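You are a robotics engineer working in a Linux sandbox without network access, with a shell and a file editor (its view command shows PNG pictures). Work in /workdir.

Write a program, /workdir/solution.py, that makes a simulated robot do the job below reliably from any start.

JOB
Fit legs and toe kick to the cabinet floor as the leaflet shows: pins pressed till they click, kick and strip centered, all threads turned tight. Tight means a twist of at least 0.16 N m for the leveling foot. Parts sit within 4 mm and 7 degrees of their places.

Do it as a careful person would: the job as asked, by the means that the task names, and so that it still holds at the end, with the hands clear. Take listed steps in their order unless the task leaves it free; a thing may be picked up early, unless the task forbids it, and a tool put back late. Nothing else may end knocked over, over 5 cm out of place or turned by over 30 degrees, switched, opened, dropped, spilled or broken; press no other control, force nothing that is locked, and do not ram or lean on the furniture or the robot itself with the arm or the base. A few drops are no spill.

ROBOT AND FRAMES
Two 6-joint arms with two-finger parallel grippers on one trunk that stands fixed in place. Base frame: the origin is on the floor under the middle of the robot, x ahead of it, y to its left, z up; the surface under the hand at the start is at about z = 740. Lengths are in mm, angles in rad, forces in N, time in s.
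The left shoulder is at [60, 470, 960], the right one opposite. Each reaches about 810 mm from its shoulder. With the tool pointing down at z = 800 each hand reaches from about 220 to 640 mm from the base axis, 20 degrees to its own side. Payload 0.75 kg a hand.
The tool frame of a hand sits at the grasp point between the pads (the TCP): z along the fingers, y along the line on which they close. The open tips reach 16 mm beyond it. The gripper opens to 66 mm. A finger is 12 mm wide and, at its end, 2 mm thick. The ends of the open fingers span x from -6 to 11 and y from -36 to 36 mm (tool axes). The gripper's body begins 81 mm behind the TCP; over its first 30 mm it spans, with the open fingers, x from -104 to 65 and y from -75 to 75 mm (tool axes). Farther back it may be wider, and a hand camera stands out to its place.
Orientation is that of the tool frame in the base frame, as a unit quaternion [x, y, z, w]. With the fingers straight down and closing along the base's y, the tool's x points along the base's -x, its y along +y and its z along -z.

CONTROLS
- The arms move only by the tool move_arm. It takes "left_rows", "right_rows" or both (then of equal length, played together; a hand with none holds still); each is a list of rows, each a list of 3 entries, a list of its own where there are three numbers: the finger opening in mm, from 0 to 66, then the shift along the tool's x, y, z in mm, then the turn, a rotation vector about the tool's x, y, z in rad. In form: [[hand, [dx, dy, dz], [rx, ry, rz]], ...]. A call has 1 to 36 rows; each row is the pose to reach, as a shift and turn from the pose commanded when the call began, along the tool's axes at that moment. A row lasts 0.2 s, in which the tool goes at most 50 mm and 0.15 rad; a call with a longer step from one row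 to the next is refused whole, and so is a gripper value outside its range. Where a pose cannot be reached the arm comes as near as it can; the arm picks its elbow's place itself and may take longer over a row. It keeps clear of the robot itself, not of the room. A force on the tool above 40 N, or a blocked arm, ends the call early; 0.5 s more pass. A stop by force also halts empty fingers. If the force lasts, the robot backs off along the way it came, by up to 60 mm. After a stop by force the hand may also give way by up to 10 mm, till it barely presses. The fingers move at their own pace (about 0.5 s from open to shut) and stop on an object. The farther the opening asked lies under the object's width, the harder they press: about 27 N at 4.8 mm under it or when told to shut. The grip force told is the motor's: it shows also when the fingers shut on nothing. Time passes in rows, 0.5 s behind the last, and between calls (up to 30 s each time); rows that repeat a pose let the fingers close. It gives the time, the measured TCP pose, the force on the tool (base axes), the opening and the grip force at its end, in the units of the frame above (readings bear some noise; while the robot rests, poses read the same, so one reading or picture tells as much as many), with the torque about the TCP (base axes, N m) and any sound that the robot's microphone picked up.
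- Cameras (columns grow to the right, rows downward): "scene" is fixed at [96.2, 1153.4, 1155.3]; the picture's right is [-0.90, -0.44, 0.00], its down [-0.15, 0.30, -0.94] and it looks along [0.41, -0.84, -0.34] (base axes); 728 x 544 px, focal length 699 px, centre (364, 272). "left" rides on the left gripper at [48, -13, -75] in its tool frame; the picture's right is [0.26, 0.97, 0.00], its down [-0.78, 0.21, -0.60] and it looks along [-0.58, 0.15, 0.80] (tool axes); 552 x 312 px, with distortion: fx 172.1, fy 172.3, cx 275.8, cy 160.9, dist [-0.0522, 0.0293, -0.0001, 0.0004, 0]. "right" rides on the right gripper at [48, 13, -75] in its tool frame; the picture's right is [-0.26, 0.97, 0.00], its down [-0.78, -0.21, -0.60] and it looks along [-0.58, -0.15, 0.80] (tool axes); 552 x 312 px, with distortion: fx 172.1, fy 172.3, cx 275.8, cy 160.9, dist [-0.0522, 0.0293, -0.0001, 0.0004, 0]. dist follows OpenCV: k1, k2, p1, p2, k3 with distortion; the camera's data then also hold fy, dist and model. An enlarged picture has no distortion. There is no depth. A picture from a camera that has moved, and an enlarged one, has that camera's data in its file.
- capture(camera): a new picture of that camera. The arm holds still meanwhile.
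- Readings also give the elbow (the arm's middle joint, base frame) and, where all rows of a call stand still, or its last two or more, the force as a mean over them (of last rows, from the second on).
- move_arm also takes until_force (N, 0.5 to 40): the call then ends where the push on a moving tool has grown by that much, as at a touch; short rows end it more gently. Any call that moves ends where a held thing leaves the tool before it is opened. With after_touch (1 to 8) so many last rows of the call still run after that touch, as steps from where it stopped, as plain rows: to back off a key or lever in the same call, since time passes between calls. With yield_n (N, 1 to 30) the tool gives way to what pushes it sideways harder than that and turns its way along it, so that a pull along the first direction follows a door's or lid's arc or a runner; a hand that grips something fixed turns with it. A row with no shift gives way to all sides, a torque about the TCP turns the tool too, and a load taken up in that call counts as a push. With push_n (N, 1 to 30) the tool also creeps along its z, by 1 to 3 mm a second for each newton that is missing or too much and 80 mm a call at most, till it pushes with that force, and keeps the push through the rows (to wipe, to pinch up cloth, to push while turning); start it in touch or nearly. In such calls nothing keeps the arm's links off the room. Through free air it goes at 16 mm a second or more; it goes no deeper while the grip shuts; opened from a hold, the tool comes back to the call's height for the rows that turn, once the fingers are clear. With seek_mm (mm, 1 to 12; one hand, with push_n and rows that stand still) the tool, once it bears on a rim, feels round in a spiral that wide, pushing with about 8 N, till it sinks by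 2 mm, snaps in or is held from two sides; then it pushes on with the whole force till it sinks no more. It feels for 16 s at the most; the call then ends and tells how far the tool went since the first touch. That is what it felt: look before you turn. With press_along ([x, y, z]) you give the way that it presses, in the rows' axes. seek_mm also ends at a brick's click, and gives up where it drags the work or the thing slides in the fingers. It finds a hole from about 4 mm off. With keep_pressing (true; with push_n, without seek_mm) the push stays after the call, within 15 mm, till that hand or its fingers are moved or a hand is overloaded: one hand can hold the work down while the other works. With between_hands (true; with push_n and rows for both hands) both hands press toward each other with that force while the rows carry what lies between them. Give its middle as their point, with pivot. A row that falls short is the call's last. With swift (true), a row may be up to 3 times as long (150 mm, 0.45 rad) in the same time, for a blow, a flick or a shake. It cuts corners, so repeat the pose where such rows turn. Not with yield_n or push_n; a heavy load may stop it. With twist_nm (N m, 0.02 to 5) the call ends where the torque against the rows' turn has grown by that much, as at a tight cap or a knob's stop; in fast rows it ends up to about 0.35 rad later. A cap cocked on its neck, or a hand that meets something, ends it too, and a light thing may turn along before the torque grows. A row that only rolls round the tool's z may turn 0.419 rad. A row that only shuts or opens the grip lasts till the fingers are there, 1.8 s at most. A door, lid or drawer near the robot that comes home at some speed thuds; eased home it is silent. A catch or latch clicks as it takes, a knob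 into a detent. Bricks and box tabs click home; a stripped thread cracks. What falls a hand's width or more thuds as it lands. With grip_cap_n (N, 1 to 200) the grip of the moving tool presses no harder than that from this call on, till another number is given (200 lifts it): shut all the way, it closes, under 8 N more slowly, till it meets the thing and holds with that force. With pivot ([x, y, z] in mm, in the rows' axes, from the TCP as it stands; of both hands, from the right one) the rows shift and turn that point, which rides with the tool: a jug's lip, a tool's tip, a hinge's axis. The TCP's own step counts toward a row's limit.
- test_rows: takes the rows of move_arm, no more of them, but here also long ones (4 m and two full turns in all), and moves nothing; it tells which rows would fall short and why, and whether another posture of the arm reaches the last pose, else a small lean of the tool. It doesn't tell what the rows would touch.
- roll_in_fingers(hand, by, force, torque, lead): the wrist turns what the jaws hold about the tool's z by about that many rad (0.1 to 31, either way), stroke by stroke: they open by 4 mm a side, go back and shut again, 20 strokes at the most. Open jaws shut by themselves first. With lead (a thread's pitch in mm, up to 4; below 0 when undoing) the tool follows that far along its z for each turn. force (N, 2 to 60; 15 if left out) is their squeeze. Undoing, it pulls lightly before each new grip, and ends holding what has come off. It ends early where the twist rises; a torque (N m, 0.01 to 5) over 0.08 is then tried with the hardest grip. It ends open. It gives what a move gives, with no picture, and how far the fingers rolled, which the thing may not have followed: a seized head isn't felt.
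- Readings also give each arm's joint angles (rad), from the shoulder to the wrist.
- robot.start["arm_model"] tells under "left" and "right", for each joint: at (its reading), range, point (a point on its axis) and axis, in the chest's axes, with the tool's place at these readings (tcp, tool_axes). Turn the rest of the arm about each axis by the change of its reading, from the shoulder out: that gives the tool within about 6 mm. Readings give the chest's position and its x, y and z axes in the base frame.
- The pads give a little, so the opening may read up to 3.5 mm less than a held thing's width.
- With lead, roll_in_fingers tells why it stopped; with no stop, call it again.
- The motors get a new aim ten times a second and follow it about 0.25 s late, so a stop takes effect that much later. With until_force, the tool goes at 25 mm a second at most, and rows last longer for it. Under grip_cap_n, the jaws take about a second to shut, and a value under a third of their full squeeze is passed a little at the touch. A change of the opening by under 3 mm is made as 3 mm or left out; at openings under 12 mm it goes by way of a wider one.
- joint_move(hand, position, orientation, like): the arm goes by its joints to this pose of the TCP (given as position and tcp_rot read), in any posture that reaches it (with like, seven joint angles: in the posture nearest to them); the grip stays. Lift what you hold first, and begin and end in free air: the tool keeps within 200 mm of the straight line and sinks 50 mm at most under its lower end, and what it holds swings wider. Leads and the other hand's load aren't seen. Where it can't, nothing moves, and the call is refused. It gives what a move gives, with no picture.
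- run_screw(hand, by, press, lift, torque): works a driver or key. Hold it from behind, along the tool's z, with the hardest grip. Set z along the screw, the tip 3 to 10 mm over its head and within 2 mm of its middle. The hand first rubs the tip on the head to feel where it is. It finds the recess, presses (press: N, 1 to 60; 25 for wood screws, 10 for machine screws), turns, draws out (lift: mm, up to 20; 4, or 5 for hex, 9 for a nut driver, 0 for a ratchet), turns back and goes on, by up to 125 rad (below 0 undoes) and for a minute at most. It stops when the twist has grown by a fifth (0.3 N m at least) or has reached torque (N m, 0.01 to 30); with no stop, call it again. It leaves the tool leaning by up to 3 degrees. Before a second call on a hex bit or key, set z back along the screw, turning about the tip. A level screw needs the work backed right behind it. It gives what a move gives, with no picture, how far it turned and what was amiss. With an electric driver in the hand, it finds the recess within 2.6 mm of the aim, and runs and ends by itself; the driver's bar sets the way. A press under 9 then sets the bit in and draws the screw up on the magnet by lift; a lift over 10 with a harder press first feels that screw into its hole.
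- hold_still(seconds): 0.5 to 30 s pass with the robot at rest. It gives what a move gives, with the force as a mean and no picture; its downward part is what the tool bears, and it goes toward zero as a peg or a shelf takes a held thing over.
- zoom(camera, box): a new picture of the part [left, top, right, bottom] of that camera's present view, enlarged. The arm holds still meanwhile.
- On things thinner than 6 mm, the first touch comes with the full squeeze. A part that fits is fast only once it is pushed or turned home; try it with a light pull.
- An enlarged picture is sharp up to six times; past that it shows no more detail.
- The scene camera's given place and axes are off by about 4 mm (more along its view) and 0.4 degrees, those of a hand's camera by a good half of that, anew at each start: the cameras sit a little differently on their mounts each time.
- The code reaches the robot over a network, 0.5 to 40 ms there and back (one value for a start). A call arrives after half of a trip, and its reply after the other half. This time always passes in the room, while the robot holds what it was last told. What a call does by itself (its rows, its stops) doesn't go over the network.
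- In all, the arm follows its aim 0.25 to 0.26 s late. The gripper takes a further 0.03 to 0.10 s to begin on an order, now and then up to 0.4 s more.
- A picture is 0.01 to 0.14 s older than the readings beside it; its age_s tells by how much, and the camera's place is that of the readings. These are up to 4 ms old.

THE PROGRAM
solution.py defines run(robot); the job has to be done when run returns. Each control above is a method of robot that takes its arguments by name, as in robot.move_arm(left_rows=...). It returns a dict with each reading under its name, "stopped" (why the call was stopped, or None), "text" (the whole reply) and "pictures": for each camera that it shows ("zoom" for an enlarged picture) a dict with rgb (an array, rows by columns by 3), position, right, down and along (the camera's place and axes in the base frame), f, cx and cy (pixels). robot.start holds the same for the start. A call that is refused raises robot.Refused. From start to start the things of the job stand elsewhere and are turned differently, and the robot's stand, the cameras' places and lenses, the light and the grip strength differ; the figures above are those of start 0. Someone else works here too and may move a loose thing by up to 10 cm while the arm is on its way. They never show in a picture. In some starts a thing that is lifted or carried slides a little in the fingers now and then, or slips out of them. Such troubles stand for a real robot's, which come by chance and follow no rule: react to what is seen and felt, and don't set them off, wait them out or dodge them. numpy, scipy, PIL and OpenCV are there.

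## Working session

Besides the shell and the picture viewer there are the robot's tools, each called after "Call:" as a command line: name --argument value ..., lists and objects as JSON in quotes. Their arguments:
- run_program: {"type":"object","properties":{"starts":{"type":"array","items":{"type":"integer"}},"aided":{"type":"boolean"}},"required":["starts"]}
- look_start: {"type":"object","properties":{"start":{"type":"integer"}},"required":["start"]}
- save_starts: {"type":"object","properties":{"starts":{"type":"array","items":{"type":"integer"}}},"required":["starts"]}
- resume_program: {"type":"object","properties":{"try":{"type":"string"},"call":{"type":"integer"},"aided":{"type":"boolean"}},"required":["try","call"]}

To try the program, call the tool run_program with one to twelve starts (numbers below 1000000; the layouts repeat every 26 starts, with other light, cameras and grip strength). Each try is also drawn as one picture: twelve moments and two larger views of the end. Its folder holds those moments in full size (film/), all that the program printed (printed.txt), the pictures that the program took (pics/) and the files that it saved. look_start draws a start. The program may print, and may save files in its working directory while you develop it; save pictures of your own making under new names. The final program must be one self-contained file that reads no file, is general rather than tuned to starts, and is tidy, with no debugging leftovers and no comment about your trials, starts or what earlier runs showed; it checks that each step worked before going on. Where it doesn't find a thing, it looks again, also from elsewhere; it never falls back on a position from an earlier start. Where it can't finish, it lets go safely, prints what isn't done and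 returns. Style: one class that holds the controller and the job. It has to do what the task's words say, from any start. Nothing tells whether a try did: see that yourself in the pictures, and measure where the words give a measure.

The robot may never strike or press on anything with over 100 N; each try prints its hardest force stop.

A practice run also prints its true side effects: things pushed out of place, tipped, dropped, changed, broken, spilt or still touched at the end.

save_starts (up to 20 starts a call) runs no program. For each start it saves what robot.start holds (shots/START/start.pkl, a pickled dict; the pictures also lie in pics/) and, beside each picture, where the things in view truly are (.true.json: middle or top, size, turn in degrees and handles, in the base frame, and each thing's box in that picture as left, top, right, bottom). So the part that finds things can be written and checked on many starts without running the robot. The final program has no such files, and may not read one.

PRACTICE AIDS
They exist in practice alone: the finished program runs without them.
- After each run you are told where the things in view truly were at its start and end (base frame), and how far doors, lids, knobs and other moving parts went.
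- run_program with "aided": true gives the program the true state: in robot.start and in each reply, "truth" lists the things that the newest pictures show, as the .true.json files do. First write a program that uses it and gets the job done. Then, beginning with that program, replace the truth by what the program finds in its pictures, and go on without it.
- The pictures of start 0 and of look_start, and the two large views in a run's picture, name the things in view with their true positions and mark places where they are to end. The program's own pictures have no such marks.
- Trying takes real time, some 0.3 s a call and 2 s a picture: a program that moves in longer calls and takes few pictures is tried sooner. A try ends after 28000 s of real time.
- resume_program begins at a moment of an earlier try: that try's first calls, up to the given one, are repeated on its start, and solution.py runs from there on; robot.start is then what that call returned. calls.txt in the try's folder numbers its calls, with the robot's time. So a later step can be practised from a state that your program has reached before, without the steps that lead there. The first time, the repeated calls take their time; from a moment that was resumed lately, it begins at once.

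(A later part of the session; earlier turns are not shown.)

```bash
cd /workdir; cat src/f_arm.py src/e_grasp.py
```

```text
SWEEPS = {
    'left': [(560, 130), (680, 200), (760, 400), (730, 620), (650, 400), (610, 640), (530, 400), (490, 640),
             (410, 400), (380, 640), (300, 400), (290, 620)],
    'right': [(560, 20), (680, -90), (670, -320), (550, -110), (550, -340), (430, -90), (430, -340), (310, -90), (310, -320)],
}


CLUTCH, TIGHT = 19., .3
PATIENCE = 700.
Trouble = RuntimeError


class CabinetBase:
    """Controls both arms and does the job."""

    def __init__(self, robot):
        self.robot = robot
        self.mishaps = (Trouble, ValueError, LookupError, ArithmeticError, cv2.error, robot.Refused)
        self.arms = {hand: Record(error=np.zeros(18), opening=66., held=None, white=None, trim=np.zeros(6),
                                  synced=False)
                     for hand in SIDE}
        self.things = [Record(kind='platform', T=frame(), fitted=False)]
        self.panel = None
        self.fitted = {}
        self.sightings = []
        self.vacant = []
        self.lost = []
        self.strayed = set()
        self.clicks = self.clock = self.deadline = 0
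        self.busy = None
        self.scene = lens_of(robot.start['pictures']['scene'])
        self.note(robot.start)
        for hand, arm in self.arms.items():
            arm.lens = lens_of(robot.start['pictures'][hand])
            arm.given_mount = inv(arm.read) @ arm.lens.given
            arm.mount = arm.finger_mount = arm.given_mount
            arm.command = arm.read

    # ------------------------------------------------------------ readings

    def note(self, reply):
        self.clock = reply.get('clock', self.clock)
        self.clicks += any(word in reply.get('text', '').partition('heard')[2] for word in ('snap', 'click'))
        for hand, arm in self.arms.items():
            if hand + '_position' in reply:
                q = np.delete(reply[hand + '_joint angles'], 2)
                arm.read = frame(reply[hand + '_position'], forward(hand, q)[:3, :3])
                arm.q = inverse(hand, arm.read)
                arm.width = reply[hand + '_opening']
                arm.force = np.array(reply.get(hand + '_mean force', reply[hand + '_force']))
                arm.torque = np.array(reply[hand + '_wrist_torque'])
        return reply

    def pose_at(self, hand, q):
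        """Where the tool truly is at read joint angles q."""
        return forward(hand, q + joint_error(hand, q, self.arms[hand].error))

    def tool(self, hand):
        return self.pose_at(hand, self.arms[hand].q)

    def joints_for(self, hand, T, slack=0.):
        """Joint readings that put the tool truly at T, or None where the arm can't."""
        true = inverse(hand, T)
        if ((true < LOWEST_JOINTS - .12) | (true > HIGHEST_JOINTS + .12)).any():
            return None
        error = self.arms[hand].error
        q = true - joint_error(hand, true - error[:6], error)
        inside = (q > LOWEST_JOINTS - slack).all() and (q < HIGHEST_JOINTS + slack).all()
        return q if inside and true[2] > LOWEST_JOINTS[2] - slack else None

    # ------------------------------------------------------------ free space

    def clearance(self, points, skip=()):
        """How far points stay from the table and the known things, up to 40 mm."""
        least = min(40., points[:, 2].min() - TABLE)
        low, high = points.min(0) - least, points.max(0) + least
        carried = [arm.held.thing for arm in self.arms.values() if arm.held]
        for thing in self.things:
            s = SHAPES[thing.kind]
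            middle = apply(thing.T, s.middle)
            reach = abs(thing.T[:3, :3]) @ (s.high - s.middle)
            if (middle + reach < low).any() or (middle - reach > high).any():
                continue
            near = points[(abs(points - middle) < reach + max(least, 0)).all(1)]
            if len(near) and not any(thing is other for other in (*skip, *carried)):
                least = min(least, distance(s, apply(inv(thing.T), near)).min())
        return least

    def bulk(self, hand, opening=None, held=True):
        """Points of the hand and what it holds, in the tool frame."""
        arm = self.arms[hand]
        points = hand_points(2 * int(np.ceil((max(arm.opening, arm.width) if opening is None else opening) / 2)))
        if held and arm.held:
            points = np.vstack([points, apply(arm.held.T, part_points(arm.held.thing.kind))])
        return points

    def line(self, hand, A, B, step=25.):
        """Joint path on which the tool goes straight from A to B, or None."""
        way = gap(B, A)
        count = int(max(1, np.ceil(norm(way[:3]) / step), np.ceil(norm(way[3:]) / .12)))
        path = [self.joints_for(hand, nudged(A, way * k / count), .06) for k in range(1, count + 1)]
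        return None if any(q is None for q in path) else path

    def raised(self, hand, T, height):
        """Joint path from T up to a height, drawing in where the arm is too short for that."""
        if height <= T[2, 3]:
            return []
        inward = unit((shoulder(hand) - T[:3, 3] + T[:3, 2] * HAND) * [1, 1, 0])
        paths = [self.line(hand, T, moved(T, EZ * (height - T[2, 3]) + inward * pull)) for pull in (0, 15, 30, 60, 100, -40)]
        return max((path for path in paths if path), key=lambda path: min(path[-1][2], .6), default=None)

    def route(self, hand, goal):
        """The lowest joint path to a tool pose that keeps clear of everything, or None."""
        start, q_start, q_goal = self.tool(hand), self.arms[hand].q, self.joints_for(hand, goal, .06)
        if q_goal is None:
            return None
        points = self.bulk(hand)
        ends = [(T[:3, 3], self.clearance(apply(T, points)) - 1.5) for T in (start, goal)]
        held = self.arms[hand].held
        low = (max if held and held.thing.kind == 'kick' else min)(start[2, 3], goal[2, 3])
        for share, height in product((1, .4), low + np.array([0, 25, 50, 80, 110, 150, 190, 240, 300])):
            up, down = self.raised(hand, start, height), self.raised(hand, goal, height)
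            if up is None or down is None:
                continue
            a, b = [q_start, *up][-1], [q_goal, *down][-1]
            way = gap(forward(hand, b), forward(hand, a))
            count = int(max(1, norm(way[:3]) / 22, abs(b - a).sum() / .22))
            path = [*up, *(a + (b - a) * k / count for k in range(1, count + 1)), *[q_goal, *down][-2::-1]]
            for q in path:
                T = self.pose_at(hand, q)
                need = share * min(16, *(max(free, 0) + .05 * norm(T[:3, 3] - p) for p, free in ends))
                if self.clearance(apply(T, points)) < need:
                    break
            else:
                return path
        return None

    # ------------------------------------------------------------ motion

    def send(self, hand, poses, **options):
        """Command poses (as the motors read them), one a row; tells whether the call ran through."""
        arm = self.arms[hand]
        steps = [inv(arm.command) @ T for T in poses]
        rows = [[float(arm.opening), s[:3, 3].tolist(), rotvec(s).tolist()] for s in steps]
        reply = self.note(self.robot.move_arm(**{hand + '_rows': rows}, **options))
        whole = not reply['stopped'] and 'out of reach' not in reply['text']
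        arm.command = poses[-1] if whole else forward(hand, arm.q + self.lead(hand, arm.q))
        arm.synced &= whole
        arm.reply = reply
        return whole

    def lead(self, hand, q, direction=0.):
        """How far the joints' aims must lie ahead of q, against sag and against friction in a direction."""
        weight = weight_on(hand, q)
        return self.arms[hand].trim + SAG * weight + (PLAY + PLAY_UNDER_WEIGHT * abs(weight)) * direction

    def resync(self, hand):
        """Make the commanded pose, which no reading tells, a known one. The hand has to be in free air."""
        arm = self.arms[hand]
        goal = forward(hand, arm.q + self.lead(hand, arm.q))
        self.note(self.robot.joint_move(hand=hand, position=goal[:3, 3].tolist(), like=np.insert(arm.q, 2, 0).tolist(),
                                        orientation=Rotation.from_matrix(goal[:3, :3]).as_quat().tolist()))
        arm.command, arm.synced = goal, True

    def follow(self, hand, path, pace=1., **options):
        """Run along a joint path, starting and ending gently."""
        arm = self.arms[hand]
        knots = np.array([inverse(hand, arm.command), *path])
        poses = [forward(hand, q) for q in knots]
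        ways = np.array([gap(b, a) for a, b in zip(poses, poses[1:])])
        cost = np.maximum(np.linalg.norm(ways[:, :3], axis=1) / 44, np.linalg.norm(ways[:, 3:], axis=1) / .12)
        steps = abs(np.diff(knots, axis=0)).max(1) / np.interp(np.minimum(knots[1:, 2], knots[:-1, 2]), [.4, .9], [.06, .2])
        cost = np.r_[0, np.cumsum(np.maximum(cost, steps) + 1e-6)] / pace
        speeds = np.ones(int(np.ceil(cost[-1] + .9)))
        speeds[[0, -1]] = .55
        marks = np.cumsum(speeds) / speeds.sum() * cost[-1]
        rows = [forward(hand, [np.interp(m, cost, j) for j in knots.T]) for m in marks]
        while rows:
            turned = [norm(rotvec(inv(arm.command) @ T)) for T in rows[:36]]
            count = next((k for k, a in enumerate(turned) if a > 2.7), len(turned))
            if not self.send(hand, rows[:count], **options):
                return False
            rows = rows[count:]
        return True

    def travel(self, hand, goal):
        """Go to a pose through free air. Joint friction can read as a touch, so a stop is followed by a slower try."""
        arm = self.arms[hand]
        for pace in (.6 if arm.held else 1., .3):
            if not arm.synced:
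                self.resync(hand)
            path = self.route(hand, goal)
            for _ in range(2):
                if path is None and self.tool(hand)[2, 3] < TABLE + 200:
                    self.rise(hand, 35, .4)
                    path = self.route(hand, goal)
            if path is None:
                raise Trouble('no free way for the %s hand' % hand)
            arm.trim *= max(.3, 1 - norm(path[-1] - arm.q))
            if self.follow(hand, [q + self.lead(hand, q) for q in path], pace):
                return
            if arm.held and not self.grips(hand):
                break
        raise Trouble('the %s hand was stopped on its way' % hand)

    def grips(self, hand):
        """Whether the opening still is that of the part that was taken."""
        arm = self.arms[hand]
        return -5 < arm.width - arm.held.hold.width < 2.5

    def set_fingers(self, hand, opening, **options):
        arm = self.arms[hand]
        arm.opening = float(np.clip(opening, 0, 66))
        self.send(hand, [arm.command], **options)

    def park(self, hand):
        goal = frame([300, 520 * SIDE[hand], 1010], pointing(0))
        if norm(self.tool(hand)[:3, 3] - goal[:3, 3]) > 30:
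            self.travel(hand, goal)


# ---------------------------------------------------------------- ways to hold a part

# Point on the part, line along which the fingers close, width there, where that point lies on the pads (x, z),
# and the price of fitting the part with that pinch. Spare pinches only serve to fetch a part from an awkward place.
SPARE = np.inf
PINCHES = {
    'socket': [*(((0, 0, 15), axis, 36.9, (PAD_X, 8), 0) for axis in (EX, EY)), ((8, 0, 2), EY, 42., (PAD_X, 11), SPARE)],
    'pin': [((0, 0, 7), EY, 16., (PAD_X, 12), 0), ((0, 0, 0), EZ, 28.3, (PAD_X, 12), SPARE)],
    'leg': [((0, 0, 72), EY, 28., (PAD_X, 2), 0), ((0, 0, 72), EY, 28., (PAD_X, 9), 3)],
    'clip': [((0, 0, 14), EX, 37., (PAD_X, 7), 0), ((0, 33, 19), EX, 28., (PAD_X, 4), SPARE),
             ((0, 23.5, 14), EZ, 28., (PAD_X, 11), SPARE),
             *(((x, 30.1, 19.5), EY, 31.4, (PAD_X, 12), SPARE) for x in (-4.5, 4.5))],
    'foot': [((0, 0, 20), EY, 46., (0, 7), 0), ((0, 0, 7), EY, 33.2, (PAD_X, 12), SPARE)],
    'kick': [((x, 0, z), EY, 12., (PAD_X, 3), abs(x) / 30 + price)
             for x in (0, 20, -20, 40, -40) for z, price in ((35, 0), (45, 3), (63, 16))],
    'strip': [*(((x, 0, 9), EY, 19.2, (PAD_X, 11), abs(x) / 30) for x in (0, 30, -30, 60, -60)),
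              *(((x, 0, 8), EZ, 16., (PAD_X, 10), SPARE) for x in (0, 20, -20))],
}
# Fingers need not close square on a part, which then swings into line: the leans and twists that serve, in degrees.
LEANS = {'kick': range(-40, 41, 2), 'strip': range(-24, 25, 2), 'socket': range(-18, 19, 6), 'clip': range(-18, 19, 6),
         'leg': range(-12, 13, 6)}
TWISTS = dict.fromkeys(('socket', 'pin', 'leg', 'clip'), range(-24, 25, 8))
# A bar is hooked in: it leans about its outer lower edge, comes down beside its place and is pushed over.
BARS = {'kick': Record(edge=np.array([0, 6., 0]), lean=15 * DEG, aside=-3.5),
        'strip': Record(edge=np.array([0, 6.5, 0]), lean=13 * DEG, aside=4.)}


@lru_cache(None)
def holds(kind):
    """All ways to hold a part: its pose in the tool frame and the width between the pads."""
    found = []
    for point, axis, width, (x, z), price in PINCHES[kind]:
        for y in (axis, -axis):
            for angle in np.arange(-180, 180, 15 if axis[2] else 5) * DEG:
                way = turn(y * angle) @ (EX if axis[2] else -EZ)
                T = inv(frame(point, np.transpose([np.cross(y, way), y, way])) @ frame([-x, 0, -z]))
                if play(kind, T, width + 4) > .2 and (price < SPARE or play(kind, T, width + 14) > 2):
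                    found.append(Record(T=T, width=width, point=point, pinch=apply(T, point), price=price))
    return found


def play(kind, T, opening):
    """The room between the open hand and a part that lies at T in the tool frame."""
    return distance(SHAPES[kind], apply(inv(T), hand_points(2 * int(opening / 2)))).min()


def twins(kind, T):
    """The poses that look the same as T."""
    count = FOLDS.get(kind, 1) or 24
    return [T @ frame(R=turn(EZ * 2 * PI * k / count)) for k in range(count)]


def swung(kind, T, lean, twist):
    """For each hold, the pose into which a part at T swings as fingers that lean and are twisted close on it."""
    points = apply(T, [hold.point for hold in holds(kind)])
    if kind == 'kick':
        points[:, 2] = T[2, 3] + 35
    axes = np.array([hold.T[1, :3] for hold in holds(kind)]) @ T[:3, :3].T
    lift = np.array([EZ * (hold.width / 2 + 4) * abs(np.sin(lean)) for hold in holds(kind)])
    R = turn(EZ * twist) @ Rotation.from_rotvec(unit(np.cross(EZ, axes)) * lean).as_matrix()
    poses = np.tile(T, (len(R), 1, 1))
    poses[:, :3, :3], poses[:, :3, 3] = R @ T[:3, :3], points + lift + np.einsum('hij,hj->hi', R, T[:3, 3] - points)
    return poses


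def hooked(kind, lean, aside, height):
    """The pose of a bar on its way in, in the frame of its seat; lean and aside are shares of the full ones."""
    bar = BARS[kind]
    return frame(bar.edge + [0, aside * bar.aside, height], turn(-EX * lean * bar.lean)) @ frame(-bar.edge)


def over(value, limit, scale):
    return (np.maximum(value - limit, 0) / scale) ** 2


def strain(q, T):
    """How awkward postures are: a leaning tool, a stretched elbow, a straight or far turned wrist."""
    q = np.moveaxis(q, -1, 0)
    return (over(np.arccos(np.clip(-T[..., 2, 2], -1, 1)), 0, .5) + over(.85, q[2], .18) + over(.6, q[4], .25)
            + over(abs(q[3]), 1.2, .6) + over(abs(q[5]), 1.6, .9) + over(q[4], 1.85, .2))


def cheapest_stops(cost, extra):
    """The cheapest way from the first row's place to the second's, by way of up to two of the other rows.

    cost tells how hard each hold (column) is at each place, extra is the price of a further carry.
    Returns the total and the (place, hold) pairs at which the part is taken and set down.
    """
    holding, trail, best = cost[0], [[(0, h)] for h in range(cost.shape[1])], (np.inf, [])
    for carries in range(3 if len(cost) > 2 else 1):
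        if carries:
            lying = holding + cost[2:]
            again = lying.min(1)[:, None] + cost[2:] + extra
            came = lying.argmin(1)
            trail = [trail[came[r]] + [(r + 2, came[r]), (r + 2, h)] for h, r in enumerate(again.argmin(0))]
            holding = again.min(0)
        total = holding + cost[1]
        if total.min() < best[0]:
            best = total.min(), trail[total.argmin()] + [(1, total.argmin())]
        if best[0] < (carries + 1) * extra:
            break
    return best
```

```bash
cd /workdir; cat src/b_model.py; cat off.py; cat exp.py; cat dbg.py | head -120
```

```text
# ---------------------------------------------------------------- the things of the job

TABLE = 740.
PANEL_TOP = TABLE + 18
FOOT_TOP = PANEL_TOP + 118
LEVELS = (TABLE, PANEL_TOP, FOOT_TOP)
CORNERS = [(x, y) for y in (55, -85) for x in (-150, 150)]
SOCKET_SEATS = [frame([x, y, 0], turn(EZ * PI * (x > 0))) for x, y in CORNERS]
# For each kind, in the leaflet's order: what it goes to, its seats in the panel's frame, how far above the seat
# it meets its opening, the height of the point that meets it, the force that takes it down, and how far
# above its seat it may then stay.
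FITS = {
    'socket': Record(base='panel', seats=SOCKET_SEATS, entry=9., nose=-9., force=8., slack=4.5),
    'pin': Record(base='socket', seats=[T @ frame([44, 0, 4]) for T in SOCKET_SEATS],
                  entry=14.3, nose=-14.3, force=6., slack=7.5),
    'leg': Record(base='socket', seats=[frame([x, y, 4]) for x, y in CORNERS], entry=22., nose=0., force=4., slack=4.5),
    'clip': Record(base='leg', seats=[frame([x, y, 26]) for x, y in CORNERS[:2]], entry=68., nose=0., force=4., slack=4.5),
    'foot': Record(base='leg', seats=[frame([x, y, 94]) for x, y in CORNERS], entry=12., nose=0., force=3., slack=8.2),
    'kick': Record(base='panel', seats=[frame([0, 89.85, 29.2])], entry=24.8, force=7.),
    'strip': Record(base='panel', seats=[frame([0, 89.85, 97.2])], entry=12., force=7.),
}
LANES = {'kick': frame([0, 8, 0]), 'strip': frame([0, -30, 0])}
THREAD_PITCH, THREAD_TRAVEL = 2., 5.
BORES = [(side * x, row + y, 0, 3.9) for side in (-1, 1) for row in (55, -85)
         for x, y in ((162, 13), (162, -13), (124, 0), (106, 0))]
LABELS = [(-65, 65, 53, 71, 0), (-55, 55, -40, 0, 0)]
SHAPES = {
    'panel': shape([(-190, 190, -125, 125, -18, 0, 0)], rings=BORES, patches=LABELS, step=2.5),
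    'socket': shape([(-21, 56, -21, 21, 0, 4, .3), *tube(18.45, 14.45, 4, 26, .3)], rings=[(44, 0, 4, 4.6)],
                    rods=[(x, y, -9, 0, 3.4, .9) for x, y in ((-12, 13), (-12, -13), (26, 0))]),
    'pin': shape(rods=[(0, 0, 0, 14, 8, 1.5), (0, 0, -14.3, 0, 3.5, 1.9)], step=1),
    'leg': shape([(-14, 14, -14, 14, 0, 90, 1)], [(0, 0, 90, 102, 4.4, .5)]),
    'clip': shape([*tube(18.5, 14.45, 0, 24, .3), (-14, 14, 18.5, 28.5, 0, 28, .7),
                   (-14, 14, 28.5, 41.2, 0, 3.2, .2), (-14, 14, 41.2, 45.8, 0, 28, .7)]),
    'foot': shape(rods=[(0, 0, 0, 16.3, 16.6, 0), (0, 0, 16.3, 24, 23, 1)]),
    'kick': shape([(-190, 190, -6, 6, 0, 80, 1)], step=3),
    'strip': shape([(-190, 190, -9.6, 9.6, 12, 16, .9), (-190, 190, 6.5, 9.6, 0, 12, .9),
                    (-190, 190, -9.6, -6.5, 0, 12, .9)], step=3),
    'block': shape([(-100, 100, -18, 18, 0, 20, 0)], rings=[(x, 0, 20, 4.2) for x in (-75, -25, 25, 75)], step=2.5),
    'stand': shape([(-80, 80, -17, 17, 0, 6, 0), (-80, 80, -17, -6.5, 6, 18, 0), (-80, 80, 6.5, 17, 6, 18, 0)], step=3),
    'leaflet': shape([(0, 3, -206, 206, 0, 295, 0)], step=4),
    'platform': shape([(-300, 172, -700, 700, 0, 835, 0)], [(60, y, 835, 990, 95, 0) for y in (-470, 470)], step=200),
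}
MARKINGS = shape([(*label[:4], -1, 0, 0) for label in LABELS] + [(-190, 190, y - 1, y + 1, -18, 0, 0) for y in (-125, 125)]
                 + [(x - 1, x + 1, -125, 125, -18, 0, 0) for x in (-190, 190)], step=200)
LEAFLET_LEAN = turn(EY * 30 * DEG)
BODY = shape([(-30, 30, -77, 77, -108, -76, 0), (-115, -30, -25, 25, -140, -92, 0),
              (30, 65, -30, 30, -105, -68, 0), (-35, 35, -35, 35, -230, -108, 0)], step=14)
PAD_X = 3.
FINGER_TIP = np.array([PAD_X, 0, 16])


@lru_cache(None)
def fingers(opening, grow=0.):
    """Both fingers in the tool frame, thickened by grow."""
    def level(side, x0, x1, thick, z):
        return (PAD_X + x0 - grow, PAD_X + x1 + grow, *sorted(side * np.array([opening / 2, opening / 2 + thick + grow])), z)
    return shape(wedges=[w for side in (-1, 1) for w in (
        (level(side, -22, 21, 25, -50), level(side, -5, 5, 2, 16 + grow)),
        (level(side, -26, 22, 26, -80), level(side, -22, 23, 26, -45)))], step=7)


def finger_tips(opening):
    tips = shape(wedges=[((PAD_X - 11, PAD_X + 12, *sorted(side * (opening / 2 + np.array([.8, 11.5]))), -14),
                          (PAD_X - 5, PAD_X + 5, *sorted(side * (opening / 2 + np.array([0, 1.7]))), 16))
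                         for side in (-1, 1)], step=1)
    tips.edges = tips.edges[tips.edges[:, 2] > -6]
    return tips


def skin_points(s, spacing):
    """Points spread over the edges and faces of a shape."""
    points = [s.edges[:, :3], *s.corners]
    for c in s.corners:
        a, b = c[np.array(np.triu_indices(len(c), 1))[:, ::1 if len(c) == 8 else 5]]
        points += [a + t * (b - a) for t in np.linspace(0, 1, 2 + int(np.ptp(c, axis=0).max() / spacing))]
    points = np.vstack(points)
    return points[np.unique(np.round(points / spacing), axis=0, return_index=True)[1]]


@lru_cache(None)
def hand_points(opening):
    jaws = fingers(opening)
    return np.vstack([skin_points(BODY, 16), *BODY.corners, skin_points(jaws, 7), *jaws.corners])


@lru_cache(None)
def part_points(kind):
    s = SHAPES[kind]
    return np.vstack([skin_points(s, 7 if s.radius < 100 else 12), *s.corners])


# ---------------------------------------------------------------- arm kinematics

SIDE = {'left': 1, 'right': -1}
OTHER = {'left': 'right', 'right': 'left'}
UPPER_ARM, FOREARM, HAND, ELBOW_SET = np.hypot(300, 59.55), 300., 199.8, np.arctan2(59.55, 300)
LOWEST_JOINTS = np.array([-2., -1.2, .33, -2.3, .25, -2.9])
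HIGHEST_JOINTS = np.array([2., 1.21, 3., 2.3, 2.1, 2.9])
PLAY = np.array([2.7, 6.3, 7, 3, 3.5, 2.5]) / 1000
PLAY_UNDER_WEIGHT = np.array([0, .9, 0, 0, 0, 0]) / 1000
SAG = np.array([0, -2.3, -2.2, -12, -6, 0]) / 1000
STIFFNESS = np.array([55., 265, 250, 25, 90, 10])
MIDDLE_JOINTS = np.array([.6, .4, 1.5, 0, 1.2, .5])


def shoulder(hand):
    return np.array([60., 470. * SIDE[hand], 960.])


def chain(hand, q):
    """Tool pose, joint axes and points on them, for joint angles q."""
    mirror = -SIDE[hand]
    base = turn(EZ * mirror * q[0])
    arm = base @ turn(EY * (q[1] + q[2] - PI / 2))
    rolled = arm @ turn(EX * mirror * q[3])
    R = rolled @ turn(EY * q[4]) @ turn(EX * mirror * q[5]) @ turn(EY * PI / 2)
    root = shoulder(hand)
    elbow = root + base @ [np.sin(q[1] + ELBOW_SET), 0, np.cos(q[1] + ELBOW_SET)] * UPPER_ARM
    wrist = elbow + arm[:, 0] * FOREARM
    axes = np.array([mirror * EZ, base[:, 1], base[:, 1], mirror * arm[:, 0], rolled[:, 1], mirror * R[:, 2]])
    return frame(wrist + R[:, 2] * HAND, R), axes, np.array([root, root, elbow, wrist, wrist, wrist])


def forward(hand, q):
    return chain(hand, q)[0]


def inverse(hand, T):
    """Joint angles for tool poses with the elbow up; beyond reach the arm is left stretched."""
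    mirror = -SIDE[hand]
    x, y, z = np.moveaxis(T[..., :3, 3] - T[..., :3, 2] * HAND - shoulder(hand), -1, 0)
    d = np.clip(np.sqrt(x * x + y * y + z * z), 50, UPPER_ARM + FOREARM - 1e-6)
    swing = np.arctan2(y, x)
    rise = np.arccos((UPPER_ARM ** 2 + d * d - FOREARM ** 2) / (2 * UPPER_ARM * d))
    bend = np.arccos((d * d - UPPER_ARM ** 2 - FOREARM ** 2) / (2 * UPPER_ARM * FOREARM))
    q1, q2 = np.arctan2(np.hypot(x, y), z) - rise - ELBOW_SET, bend + ELBOW_SET
    c, s, cp, sp = np.cos(swing), np.sin(swing), np.sin(q1 + q2), -np.cos(q1 + q2)
    axes = np.moveaxis(np.array([[c * cp, s * cp, -sp], [-s, c, 0 * c], [c * sp, s * sp, cp]]), (0, 1), (-2, -1))
    M = axes @ T[..., :3, :3]
    return np.stack([mirror * swing, q1, q2, mirror * np.arctan2(M[..., 1, 2], -M[..., 2, 2]),
                     np.arccos(np.clip(M[..., 0, 2], -1, 1)), mirror * np.arctan2(M[..., 0, 1], -M[..., 0, 0])], -1)


def weight_on(hand, q):
    """The torque of the arm's own weight on each joint, to scale."""
    T, axes, points = chain(hand, q)
    masses = ((points[1] + points[2]) / 2, (points[2] + points[3]) / 2, T[:3, 3] - 120 * T[:3, 2])
    return sum(((c - points)[:, 1::-1] * axes[:, :2] * [-1, 1]).sum(1) * (np.arange(6) <= last)
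               for c, last in zip(masses, (1, 2, 4))) / 110


def joint_error(hand, q, error):
    """True minus read joint angles; error holds offsets, gains and sag under the arm's weight."""
    return error[:6] + error[6:12] * (q - MIDDLE_JOINTS) + error[12:18] * weight_on(hand, q)


def pointing(yaw, tilt=0., roll=0.):
    """Tool axes: fingers down, turned by yaw, their tips swung forward by tilt and to the left by roll."""
    return turn(EZ * yaw) @ turn(-EY * tilt) @ turn(EX * roll) @ np.diag([-1., 1, -1])

# offline: load a state without a robot
import glob,os,sys
os.chdir('/workdir/tmp')
exec(''.join(open(f).read() for f in sorted(glob.glob('/workdir/src/[a-y]_*.py')))+open('/workdir/dbg.py').read())
def state(f):
    d,n=pickle.load(open('/workdir/runs/'+f+'.state','rb'));j=CabinetBase.__new__(CabinetBase);vars(j).update(d);vars(j).setdefault('lost',[]);return j
def tilt(T): return round(np.degrees(angle_between(T[:3,2],-EZ)))
def show(m): return m and (round(float(m.cost),1),m.hand,tilt(m.source@m.stance),tilt(m.goal@inv(m.hold.T)),(rotvec(m.stance@m.hold.T)/DEG).round(),m.hold.width,m.last,m.goal[:3,3].round())
logged('search',None,lambda j,r,*a:log('SEARCH',r.score,r.worth,*((middle_of(r),r.T[2,:3]) if r.score else ())))
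logged('doubt',lambda j,t:log('DOUBT',t.kind,middle_of(t)))
CAP[0]=1400
def run(robot): CabinetBase(Count(robot)).work()


import sys, pickle, time, os, traceback, glob
np.set_printoptions(suppress=True,precision=1,linewidth=220)
_t0=time.time();_log=open('log.txt','a');_n=[0]
def log(*a):
    print(f'[{time.time()-_t0:4.0f} #{_n[0]}]',*[round(x,2) if isinstance(x,float) else x for x in a],file=_log,flush=True)
def slim(v): return dict(rgb=np.clip(v.raw,0,255).astype(np.uint8),f=v.f,cx=v.centre[0]+.5,cy=v.centre[1]+.5,T=v.T,tool=v.tool,hand=v.hand,q=v.q,width=v.width)
_mv=make_view
def make_view(p):
    v=_mv(p);v.raw=p['rgb'];v.n=_n[0];return v
CAP=[1500]
class Count:
    def __init__(s,r): s._r=r
    def __getattr__(s,k):
        a=getattr(s._r,k)
        if k in('start','Refused'): return a
        def f(**kw):
            if _n[0]>CAP[0]: log('CAP');print('call cap');raise SystemExit
            _n[0]+=1;r=a(**kw)
            if k not in('zoom','capture'):
                t=r['text'];extra=[l for l in t.split('\n') if not l.startswith(('left_','right_','chest','clock','left joints','right joints','stops so far'))]
                if extra: log('TEXT',k,' | '.join(extra)[:400])
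                print(_n[0],k,{a:b for a,b in kw.items() if 'rows' not in a},r.get('clock'),r['stopped'],' | '.join(extra)[:700],file=open('replies.txt','a'))
            return r
        return f
def g6(A,B): return gap(A,B)*[1,1,1,57.3,57.3,57.3]
def save(j,name):
    pickle.dump(({k:v for k,v in vars(j).items() if k not in('robot','mishaps') and not callable(v)},_n[0]),open(f'{name}.state','wb'));log('STATE',name)
def restore(robot,f):
    d,n=pickle.load(open('/workdir/runs/'+f+'.state','rb'));j=CabinetBase.__new__(CabinetBase);vars(j).update(d);j.robot=Count(robot);_n[0]=n;j.mishaps=(Trouble,ValueError,LookupError,robot.Refused)
    if not hasattr(j,'clicks'):
        j.clicks=0;j.fitted={(t.kind,t.slot):t for t in j.things if hasattr(t,'slot')}
        for (k,s),t in j.fitted.items(): t.T=j.panel.T@FITS[k].seats[s]
        for a in j.arms.values():
            a.synced=True
            if a.held: a.held.score=0;a.held.hold.pinch=apply(a.held.hold.T,a.held.hold.point)
    if not hasattr(j,'vacant'): j.vacant=[]
    for k,v in (('lost',[]),('strayed',set()),('clock',0),('deadline',1e9),('busy',None)): vars(j).setdefault(k,v)
    c=j.clicks;j.note(robot.start);j.clicks=c
    if not hasattr(j,'scene'): j.scene=lens_of(pickle.load(open('/workdir/shots/'+f.split('start')[1].split('/')[0]+'/start.pkl','rb'))['pictures']['scene'])
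    return j
def overlay(view,items,name,screens=()):
    im=(255*(np.clip(view.rgb,0,255)/255)**.6).astype(np.uint8);im=cv2.resize(im,None,fx=1.5,fy=1.5,interpolation=cv2.INTER_CUBIC)
    for s,T,col in items:
        P=visible_edges(view,s,T,screens)[0]
        for (u,v) in (project(view,P)[0]+.5)*1.5-.5: cv2.circle(im,(int(u*16),int(v*16)),12,col,-1,cv2.LINE_AA,4)
    os.makedirs('ov',exist_ok=True);cv2.imwrite(f'ov/{view.n:04d}_{name}.jpg',im[...,::-1])
_fit=fit;SHOW=[False]
def fit(s,T0,prior,views,screens=(),blur=4.,start=None):
    r=_fit(s,T0,prior,views,screens,blur,start)
    if SHOW[0] and len(views)==1 and hasattr(views[0],'n') and sys._getframe(1).f_code.co_name not in('agree','find_near','<genexpr>','sight_panel') and sys._getframe(2).f_code.co_name!='<genexpr>':
        if SHOW[0]>1: pickle.dump((_n[0],[k for k in SHAPES if SHAPES[k] is s],T0,prior,dict(rgb=views[0].raw,f=views[0].f,cx=views[0].centre[0]+.5,cy=views[0].centre[1]+.5),views[0].T,views[0].screens,screens,blur,r.T),open('fits.pkl','ab'))
        k=[k for k in SHAPES if SHAPES[k] is s];k=k[0] if k else 'x'
        overlay(views[0],[(s,T0,(255,0,0)),(s,r.T,(0,255,0))],k,screens);log('  fit',k,float(r.score),int(r.seen),g6(r.T,T0),'sd',np.round(np.sqrt(np.diag(r.cov))*[1,1,1,57.3,57.3,57.3]*10).astype(int))
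    return r
def traced(name,show=lambda a,r:r):
    f=getattr(CabinetBase,name)
    def g(self,*a,**k):
        r=f(self,*a,**k);safe(lambda:log(name,*show(self,a,r)));return r
    setattr(CabinetBase,name,g)
traced('settle',lambda j,a,r:(r,'trim',(j.arms[a[0]].trim*1e3).round()))
traced('rediscover',lambda j,a,r:(a[0].kind,middle_of(a[0])))
_send=CabinetBase.send
def _s(self,hand,poses,**o):
    r=_send(self,hand,poses,**o);a=self.arms[hand]
    pickle.dump((_n[0],hand,[inverse(hand,p) for p in poses],a.q,a.force,a.torque,r,bool(o)),open('moves.pkl','ab'));return r
CabinetBase.send=_s

def safe(f,*a):
    try: f(*a)
    except Exception as e: log('LOGGING FAILED',repr(e))
def logged(name,pre=None,post=None):
    f=getattr(CabinetBase,name)
    def g(self,*a,**k):
        if pre: safe(pre,self,*a)
        try: r=f(self,*a,**k)
        except Exception as e:
            if not hasattr(e,'told'): e.told=1;log('TROUBLE',repr(e),' < '.join(f'{x.name}:{x.lineno}' for x in traceback.extract_tb(e.__traceback__)[::-1] if x.name!='g'))
            raise
        if post: safe(post,self,r,*a)
        return r
    setattr(CabinetBase,name,g)
def _tilt(T): return int(round(np.degrees(angle_between(T[:3,2],-EZ))))
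logged('pick',lambda j,m:log('PICK',m.thing.kind,middle_of(m.thing).round(),m.hand,'cost',float(m.cost),'last',m.last,'tilt',_tilt(m.source@m.stance),_tilt(m.goal@inv(m.hold.T)),'swing',(rotvec(m.stance@m.hold.T)/DEG).round(),'w',m.hold.width,'to',m.goal[:3,3].round()))
logged('peck',None,lambda j,r,h,seat,entry,nose,aside:log('  peck',r,aside[:2],apply(inv(seat)@j.carried(h),nose)-nose-entry*EZ))
logged('sink',None,lambda j,r,h,seat,level,f:log('  sink',level,float(r),g6(j.carried(h),seat),j.arms[h].force))
logged('trace',None,lambda j,r,h,P,*a:log('  trace',len(P),g6(j.tool(h),P[-1]),'twist',float(j.arms[h].torque@j.tool(h)[:3,2]),'F',j.arms[h].force))
logged('sight_bar',None,lambda j,r,b:log('BAR',r,g6(inv(j.panel.T)@b.T,FITS[b.kind].seats[0])))
logged('shift',None,lambda j,r,h,seat,l:log('  shift',g6(inv(seat)@j.carried(h),frame(EZ*l))))
logged('stroke_for',None,lambda j,r,*a:log('stroke',r[0],len(r[1]),_tilt(r[1][0])))
logged('follow_panel',lambda j,h:log('follow_panel',j.panel.T[:3,3]),lambda j,r,h:log('  ->',j.panel.T[:3,3],heading(j.panel.T)/DEG))
logged('recover',lambda j:log('RECOVER',[(h,a.width,bool(a.held)) for h,a in j.arms.items()]))
def _sv(j,r):
    import resource
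    log('THINGS',' '.join('%s:%.2f'%(t.kind,t.score) for t in j.things if hasattr(t,'score')),'MB',resource.getrusage(resource.RUSAGE_SELF).ru_maxrss//1024);save(j,'survey');SHOW[0]=1
logged('survey',None,_sv)
logged('complete',lambda j,k,s:log('STEP',k,s),lambda j,r,k,s:(log('DONE',k,s,'clock',j.arms['left'].reply['clock']),save(j,k+str(s))))
for _k in('insert','press','tighten','centre','park'): logged(_k)
logged('push',None,lambda j,r,h,tool,pt,*a:log('  push',r,j.clicks,g6(j.tool(h),tool)[:3],j.arms[h].force))
logged('lay_aside',lambda j,h:log('ASIDE',j.arms[h].held.thing.kind))
```

```bash
cd /workdir; grep -n "STEP pin" runs/045_start40/log.txt; awk '/STEP pin 1/,0' runs/045_start40/log.txt | grep -v "  fit" | cut -c1-220 | head -120
```

```text
68:[1122 #191] STEP pin 0
83:[1279 #213] STEP pin 1
[1279 #213] STEP pin 1
[1293 #213] PICK pin [421. 455. 748.] left cost 11.06 last False tilt 0 0 swing [ 0.  0. -0.] w 16.0 to [475.  75. 766.]
[1345 #219] settle [0.6 1.  1.9] trim [-4. -0. -1.  3.  2. -7.]
[1398 #228] PICK pin [474.  77. 766.] right cost 7.92 last True tilt 50 40 swing [-0. -0. -0.] w 16.0 to [471. -30. 762.]
[1435 #235] settle [ 0.9 -0.3  0.9] trim [-2.  5. -1. -1. -0.  4.]
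[1495 #244] settle [-0.  -0.4  2. ] trim [-3. -4.  1.  7.  0. -8.]
[1528 #248]   peck False [0. 0.] [-0.2 -4.3  8.6]
[1552 #251]   peck False [-0.3  0.5] [1.4 1.9 6.8]
[1584 #254]   peck False [-0.3 -0.5] [0.6 1.4 6.1]
[1616 #257]   peck False [ 0.6 -0. ] [0.8 1.3 6.5]
[1645 #263] settle [ 2.  -0.2  1.1] trim [-1.  2. -4.  5.  0. -8.]
[1677 #266]   peck False [0. 0.] [ 1.4 -3.9  7.9]
[1704 #269]   peck False [-1.2  0.1] [1.4 2.2 3.9]
[1734 #272]   peck False [ 0.6 -1.1] [-0.4 -1.3  4.7]
[1759 #275]   peck False [0.6 1. ] [1.6 1.9 2.5]
[1787 #281] settle [ 1.3 -2.5  0.1] trim [-3.  3. -8.  5.  4. -9.]
[1822 #285]   peck False [-0.  0.] [-1.3 -4.   6.5]
[1848 #288]   peck False [-1.  -1.5] [-0.5 -0.8  7.5]
[1874 #291]   peck False [ 1.8 -0.2] [ 0.7 -3.   9.2]
[1899 #294]   peck False [-0.7  1.6] [0.3 2.7 1. ]
[1925 #300] settle [ 2.5  1.1 -1.1] trim [ -1.   8. -12.   6.   6.  -5.]
[1954 #303]   peck False [-0.  0.] [ 2.3 -2.7  4.2]
[1984 #306]   peck False [ 0.9 -2.2] [-1.9 -3.7  6.7]
[2011 #309]   peck False [1.5 1.9] [0.3 1.1 3.1]
[2044 #312]   peck False [-2.4  0.3] [2.  3.6 6.8]
[2044 #312] TROUBLE RuntimeError('the pin did not go in') enter:1892 < insert:2250
[2044 #312] RECOVER [('left', 30.4, False), ('right', 14.4, True)]
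[2049 #313] ASIDE pin
[2066 #314] TEXT move_arm stopped in row 7 (right hand): the force on the tool changed by as much as was asked; the commanded pose now lies on the row's line, as far along as the tool got
[2091 #317] PICK pin [467. -26. 776.] right cost 1.54 last True tilt 12 10 swing [0. 0. 0.] w 16.0 to [471. -30. 762.]
[2102 #321] DOUBT pin [467.5 -25.5 776.3]
[2113 #325] STATE sweep0325
[2113 #325] follow_panel [413.1  73.9 758. ]
[2120 #327]   -> [412.2  72.2 758. ] -88.71
[2121 #327] SEARCH 0.0 0.0
[2145 #335] STATE sweep0335
[2146 #335] follow_panel [412.2  72.2 758. ]
[2152 #337]   -> [412.1  72.6 758. ] -88.67
[2153 #337] SEARCH 0.0 0.0
[2208 #359] STATE sweep0359
[2209 #359] follow_panel [412.1  72.6 758. ]
[2218 #361]   -> [411.9  72.3 758. ] -88.7
[2220 #361] SEARCH 0.0 0.0
[2302 #390] STATE sweep0390
[2304 #390] follow_panel [411.9  72.3 758. ]
[2314 #392]   -> [411.9  72.7 758. ] -88.72
[2317 #392] SEARCH 0.0 0.0
[2317 #392] TROUBLE RuntimeError('a pin was not found') rediscover:1433 < loose:1407 < bring:2190 < insert:2248
[2317 #392] RECOVER [('left', 0.0, False), ('right', 0.0, False)]
[2343 #397] STATE sweep0397
[2343 #397] follow_panel [411.9  72.7 758. ]
[2352 #399]   -> [412.1  72.4 758. ] -88.61
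[2353 #399] SEARCH 0.0 0.0
[2375 #407] STATE sweep0407
[2377 #407] follow_panel [412.1  72.4 758. ]
[2386 #409]   -> [412.1  72.7 758. ] -88.7
[2513 #419] SEARCH 0.0 0.0
[2602 #441] STATE sweep0441
[2627 #441] SEARCH 0.0 0.0
[2762 #470] STATE sweep0470
[2845 #474] SEARCH 0.0 0.0
[2845 #474] rediscover pin [661.9 365.8 754.1]
[2848 #474] PICK pin [662. 366. 754.] left cost 18.05 last False tilt 45 45 swing [-0.  0. -0.] w 16.0 to [375.  50. 766.]
[2877 #477] DOUBT pin [661.9 365.8 754.1]
[2886 #481] STATE sweep0481
[2887 #481] follow_panel [412.1  72.7 758. ]
[2896 #483]   -> [412.  73. 758.] -88.68
[2896 #483] SEARCH 0.0 0.0
[2921 #491] STATE sweep0491
[2922 #491] follow_panel [412.  73. 758.]
[2930 #493]   -> [412.3  73.1 758. ] -88.67
[2931 #493] SEARCH 0.0 0.0
[3005 #521] STATE sweep0521
[3006 #521] follow_panel [412.3  73.1 758. ]
[3014 #523]   -> [412.2  73.2 758. ] -88.7
[3016 #523] SEARCH 0.0 0.0
[3077 #546] STATE sweep0546
[3079 #546] follow_panel [412.2  73.2 758. ]
[3088 #548]   -> [411.7  72.4 758. ] -88.51
[3091 #548] SEARCH 0.0 0.0
[3091 #548] TROUBLE RuntimeError('a pin was not found') rediscover:1433 < loose:1407 < bring:2190 < insert:2248
[3091 #548] RECOVER [('left', 0.0, False), ('right', 0.0, False)]
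[3114 #553] STATE sweep0553
[3114 #553] follow_panel [411.7  72.4 758. ]
[3122 #555]   -> [411.8  73.  758. ] -88.69
[3123 #555] SEARCH 0.0 0.0
[3145 #563] STATE sweep0563
[3146 #563] follow_panel [411.8  73.  758. ]
[3153 #565]   -> [412.1  73.1 758. ] -88.67
[3154 #565] SEARCH 0.0 0.0
[3226 #593] STATE sweep0593
[3228 #593] follow_panel [412.1  73.1 758. ]
[3237 #595]   -> [411.9  73.  758. ] -88.73
[3239 #595] SEARCH 0.0 0.0
[3309 #618] STATE sweep0618
[3311 #618] follow_panel [411.9  73.  758. ]
[3322 #620]   -> [411.9  72.4 758. ] -88.66
[3325 #620] SEARCH 0.0 0.0
[3325 #620] TROUBLE RuntimeError('a pin was not found') rediscover:1433 < loose:1407 < bring:2190 < insert:2248
[3325 #620] RECOVER [('left', 0.0, False), ('right', 0.0, False)]
[3351 #625] STATE sweep0625
[3351 #625] follow_panel [411.9  72.4 758. ]
[3359 #627]   -> [412.  73. 758.] -88.73
[3360 #627] SEARCH 0.0 0.0
[3385 #635] STATE sweep0635
[3386 #635] follow_panel [412.  73. 758.]
[3395 #637]   -> [412.1  72.9 758. ] -88.67
[3396 #637] SEARCH 0.0 0.0
[3468 #665] STATE sweep0665
[3470 #665] follow_panel [412.1  72.9 758. ]
[3480 #667]   -> [412.   73.2 758. ] -88.71
[3482 #667] SEARCH 0.0 0.0
[3551 #690] STATE sweep0690
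[3552 #690] follow_panel [412.   73.2 758. ]
[3562 #692]   -> [412.1  72.5 758. ] -88.7
[3565 #692] SEARCH 0.0 0.0
[3565 #692] TROUBLE RuntimeError('a pin was not found') rediscover:1433 < loose:1407 < bring:2190 < insert:2248
[3565 #692] RECOVER [('left', 0.0, False), ('right', 0.0, False)]
[3565 #692] RECOVER [('left', 0.0, False), ('right', 0.0, False)]
```

```bash
cd /workdir; grep -n "TROUBLE\|RECOVER\|ASIDE\|stopped\|force" runs/045_start28/log.txt | cut -c1-260 | head -30; grep -n "TROUBLE\|RECOVER\|ASIDE\|stopped\|force" runs/045_start42/log.txt | cut -c1-260 | head
```

```text
170:[2542 #404] TROUBLE RuntimeError('the leg has left the fingers') measure_held:1729 < sight_held:1751 < sight_target:1819 < aim:1835 < enter:1879 < insert:2250
171:[2542 #404] RECOVER [('left', 38.1, False), ('right', 8.5, True)]
172:[2542 #404] ASIDE leg
173:[2561 #407] TEXT move_arm stopped in row 7 (right hand): the force on the tool passed its limit at 40 N (the readings are from after the stop); the commanded pose is now the measured one
174:[2561 #407] TROUBLE RuntimeError('the right hand met something') slide_to:1628 < put_down:1958 < lay_aside:1973
175:[2561 #407] RECOVER [('left', 38.1, False), ('right', 8.5, True)]
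176:[2561 #407] ASIDE leg
177:[2579 #411] TEXT move_arm stopped in row 5 (right hand): the force on the tool passed its limit at 40 N (the readings are from after the stop); the commanded pose is now the measured one
178:[2579 #411] TROUBLE RuntimeError('the right hand met something') slide_to:1628 < put_down:1958 < lay_aside:1973
179:[2579 #411] RECOVER [('left', 38.1, False), ('right', 8.5, True)]
180:[2579 #411] ASIDE leg
1010:[4087 #659] TEXT move_arm stopped in row 4 (left hand): the torque grew by the amount asked; the commanded pose is now the measured one
1058:[4659 #743] TEXT move_arm stopped in row 4 (right hand): the torque grew by the amount asked; the commanded pose is now the measured one
1141:[5688 #916] TEXT move_arm stopped in row 7 (left hand): the torque grew by the amount asked; the commanded pose is now the measured one
1191:[6477 #1015] RECOVER [('left', 0.0, False), ('right', 59.8, False)]
1192:[6481 #1016] RECOVER [('left', 0.0, False), ('right', 59.8, False)]
168:[2306 #356] TROUBLE RuntimeError('the leg has slid in the fingers') sight_held:1753 < pick:1779
169:[2306 #356] RECOVER [('left', 38.2, False), ('right', 27.3, True)]
170:[2312 #357] ASIDE leg
310:[4041 #622] TEXT move_arm stopped in row 9 (right hand): the torque grew by the amount asked; the commanded pose is now the measured one
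352:[4569 #706] TEXT move_arm stopped in row 5 (left hand): the torque grew by the amount asked; the commanded pose is now the measured one
406:[5049 #797] TEXT move_arm stopped in row 5 (left hand): the force on the tool passed its limit at 40 N (the readings are from after the stop); the commanded pose is now the measured one
444:[5793 #868] RECOVER [('left', 0.0, False), ('right', 60.5, False)]
445:[5798 #869] RECOVER [('left', 0.0, False), ('right', 60.5, False)]
```

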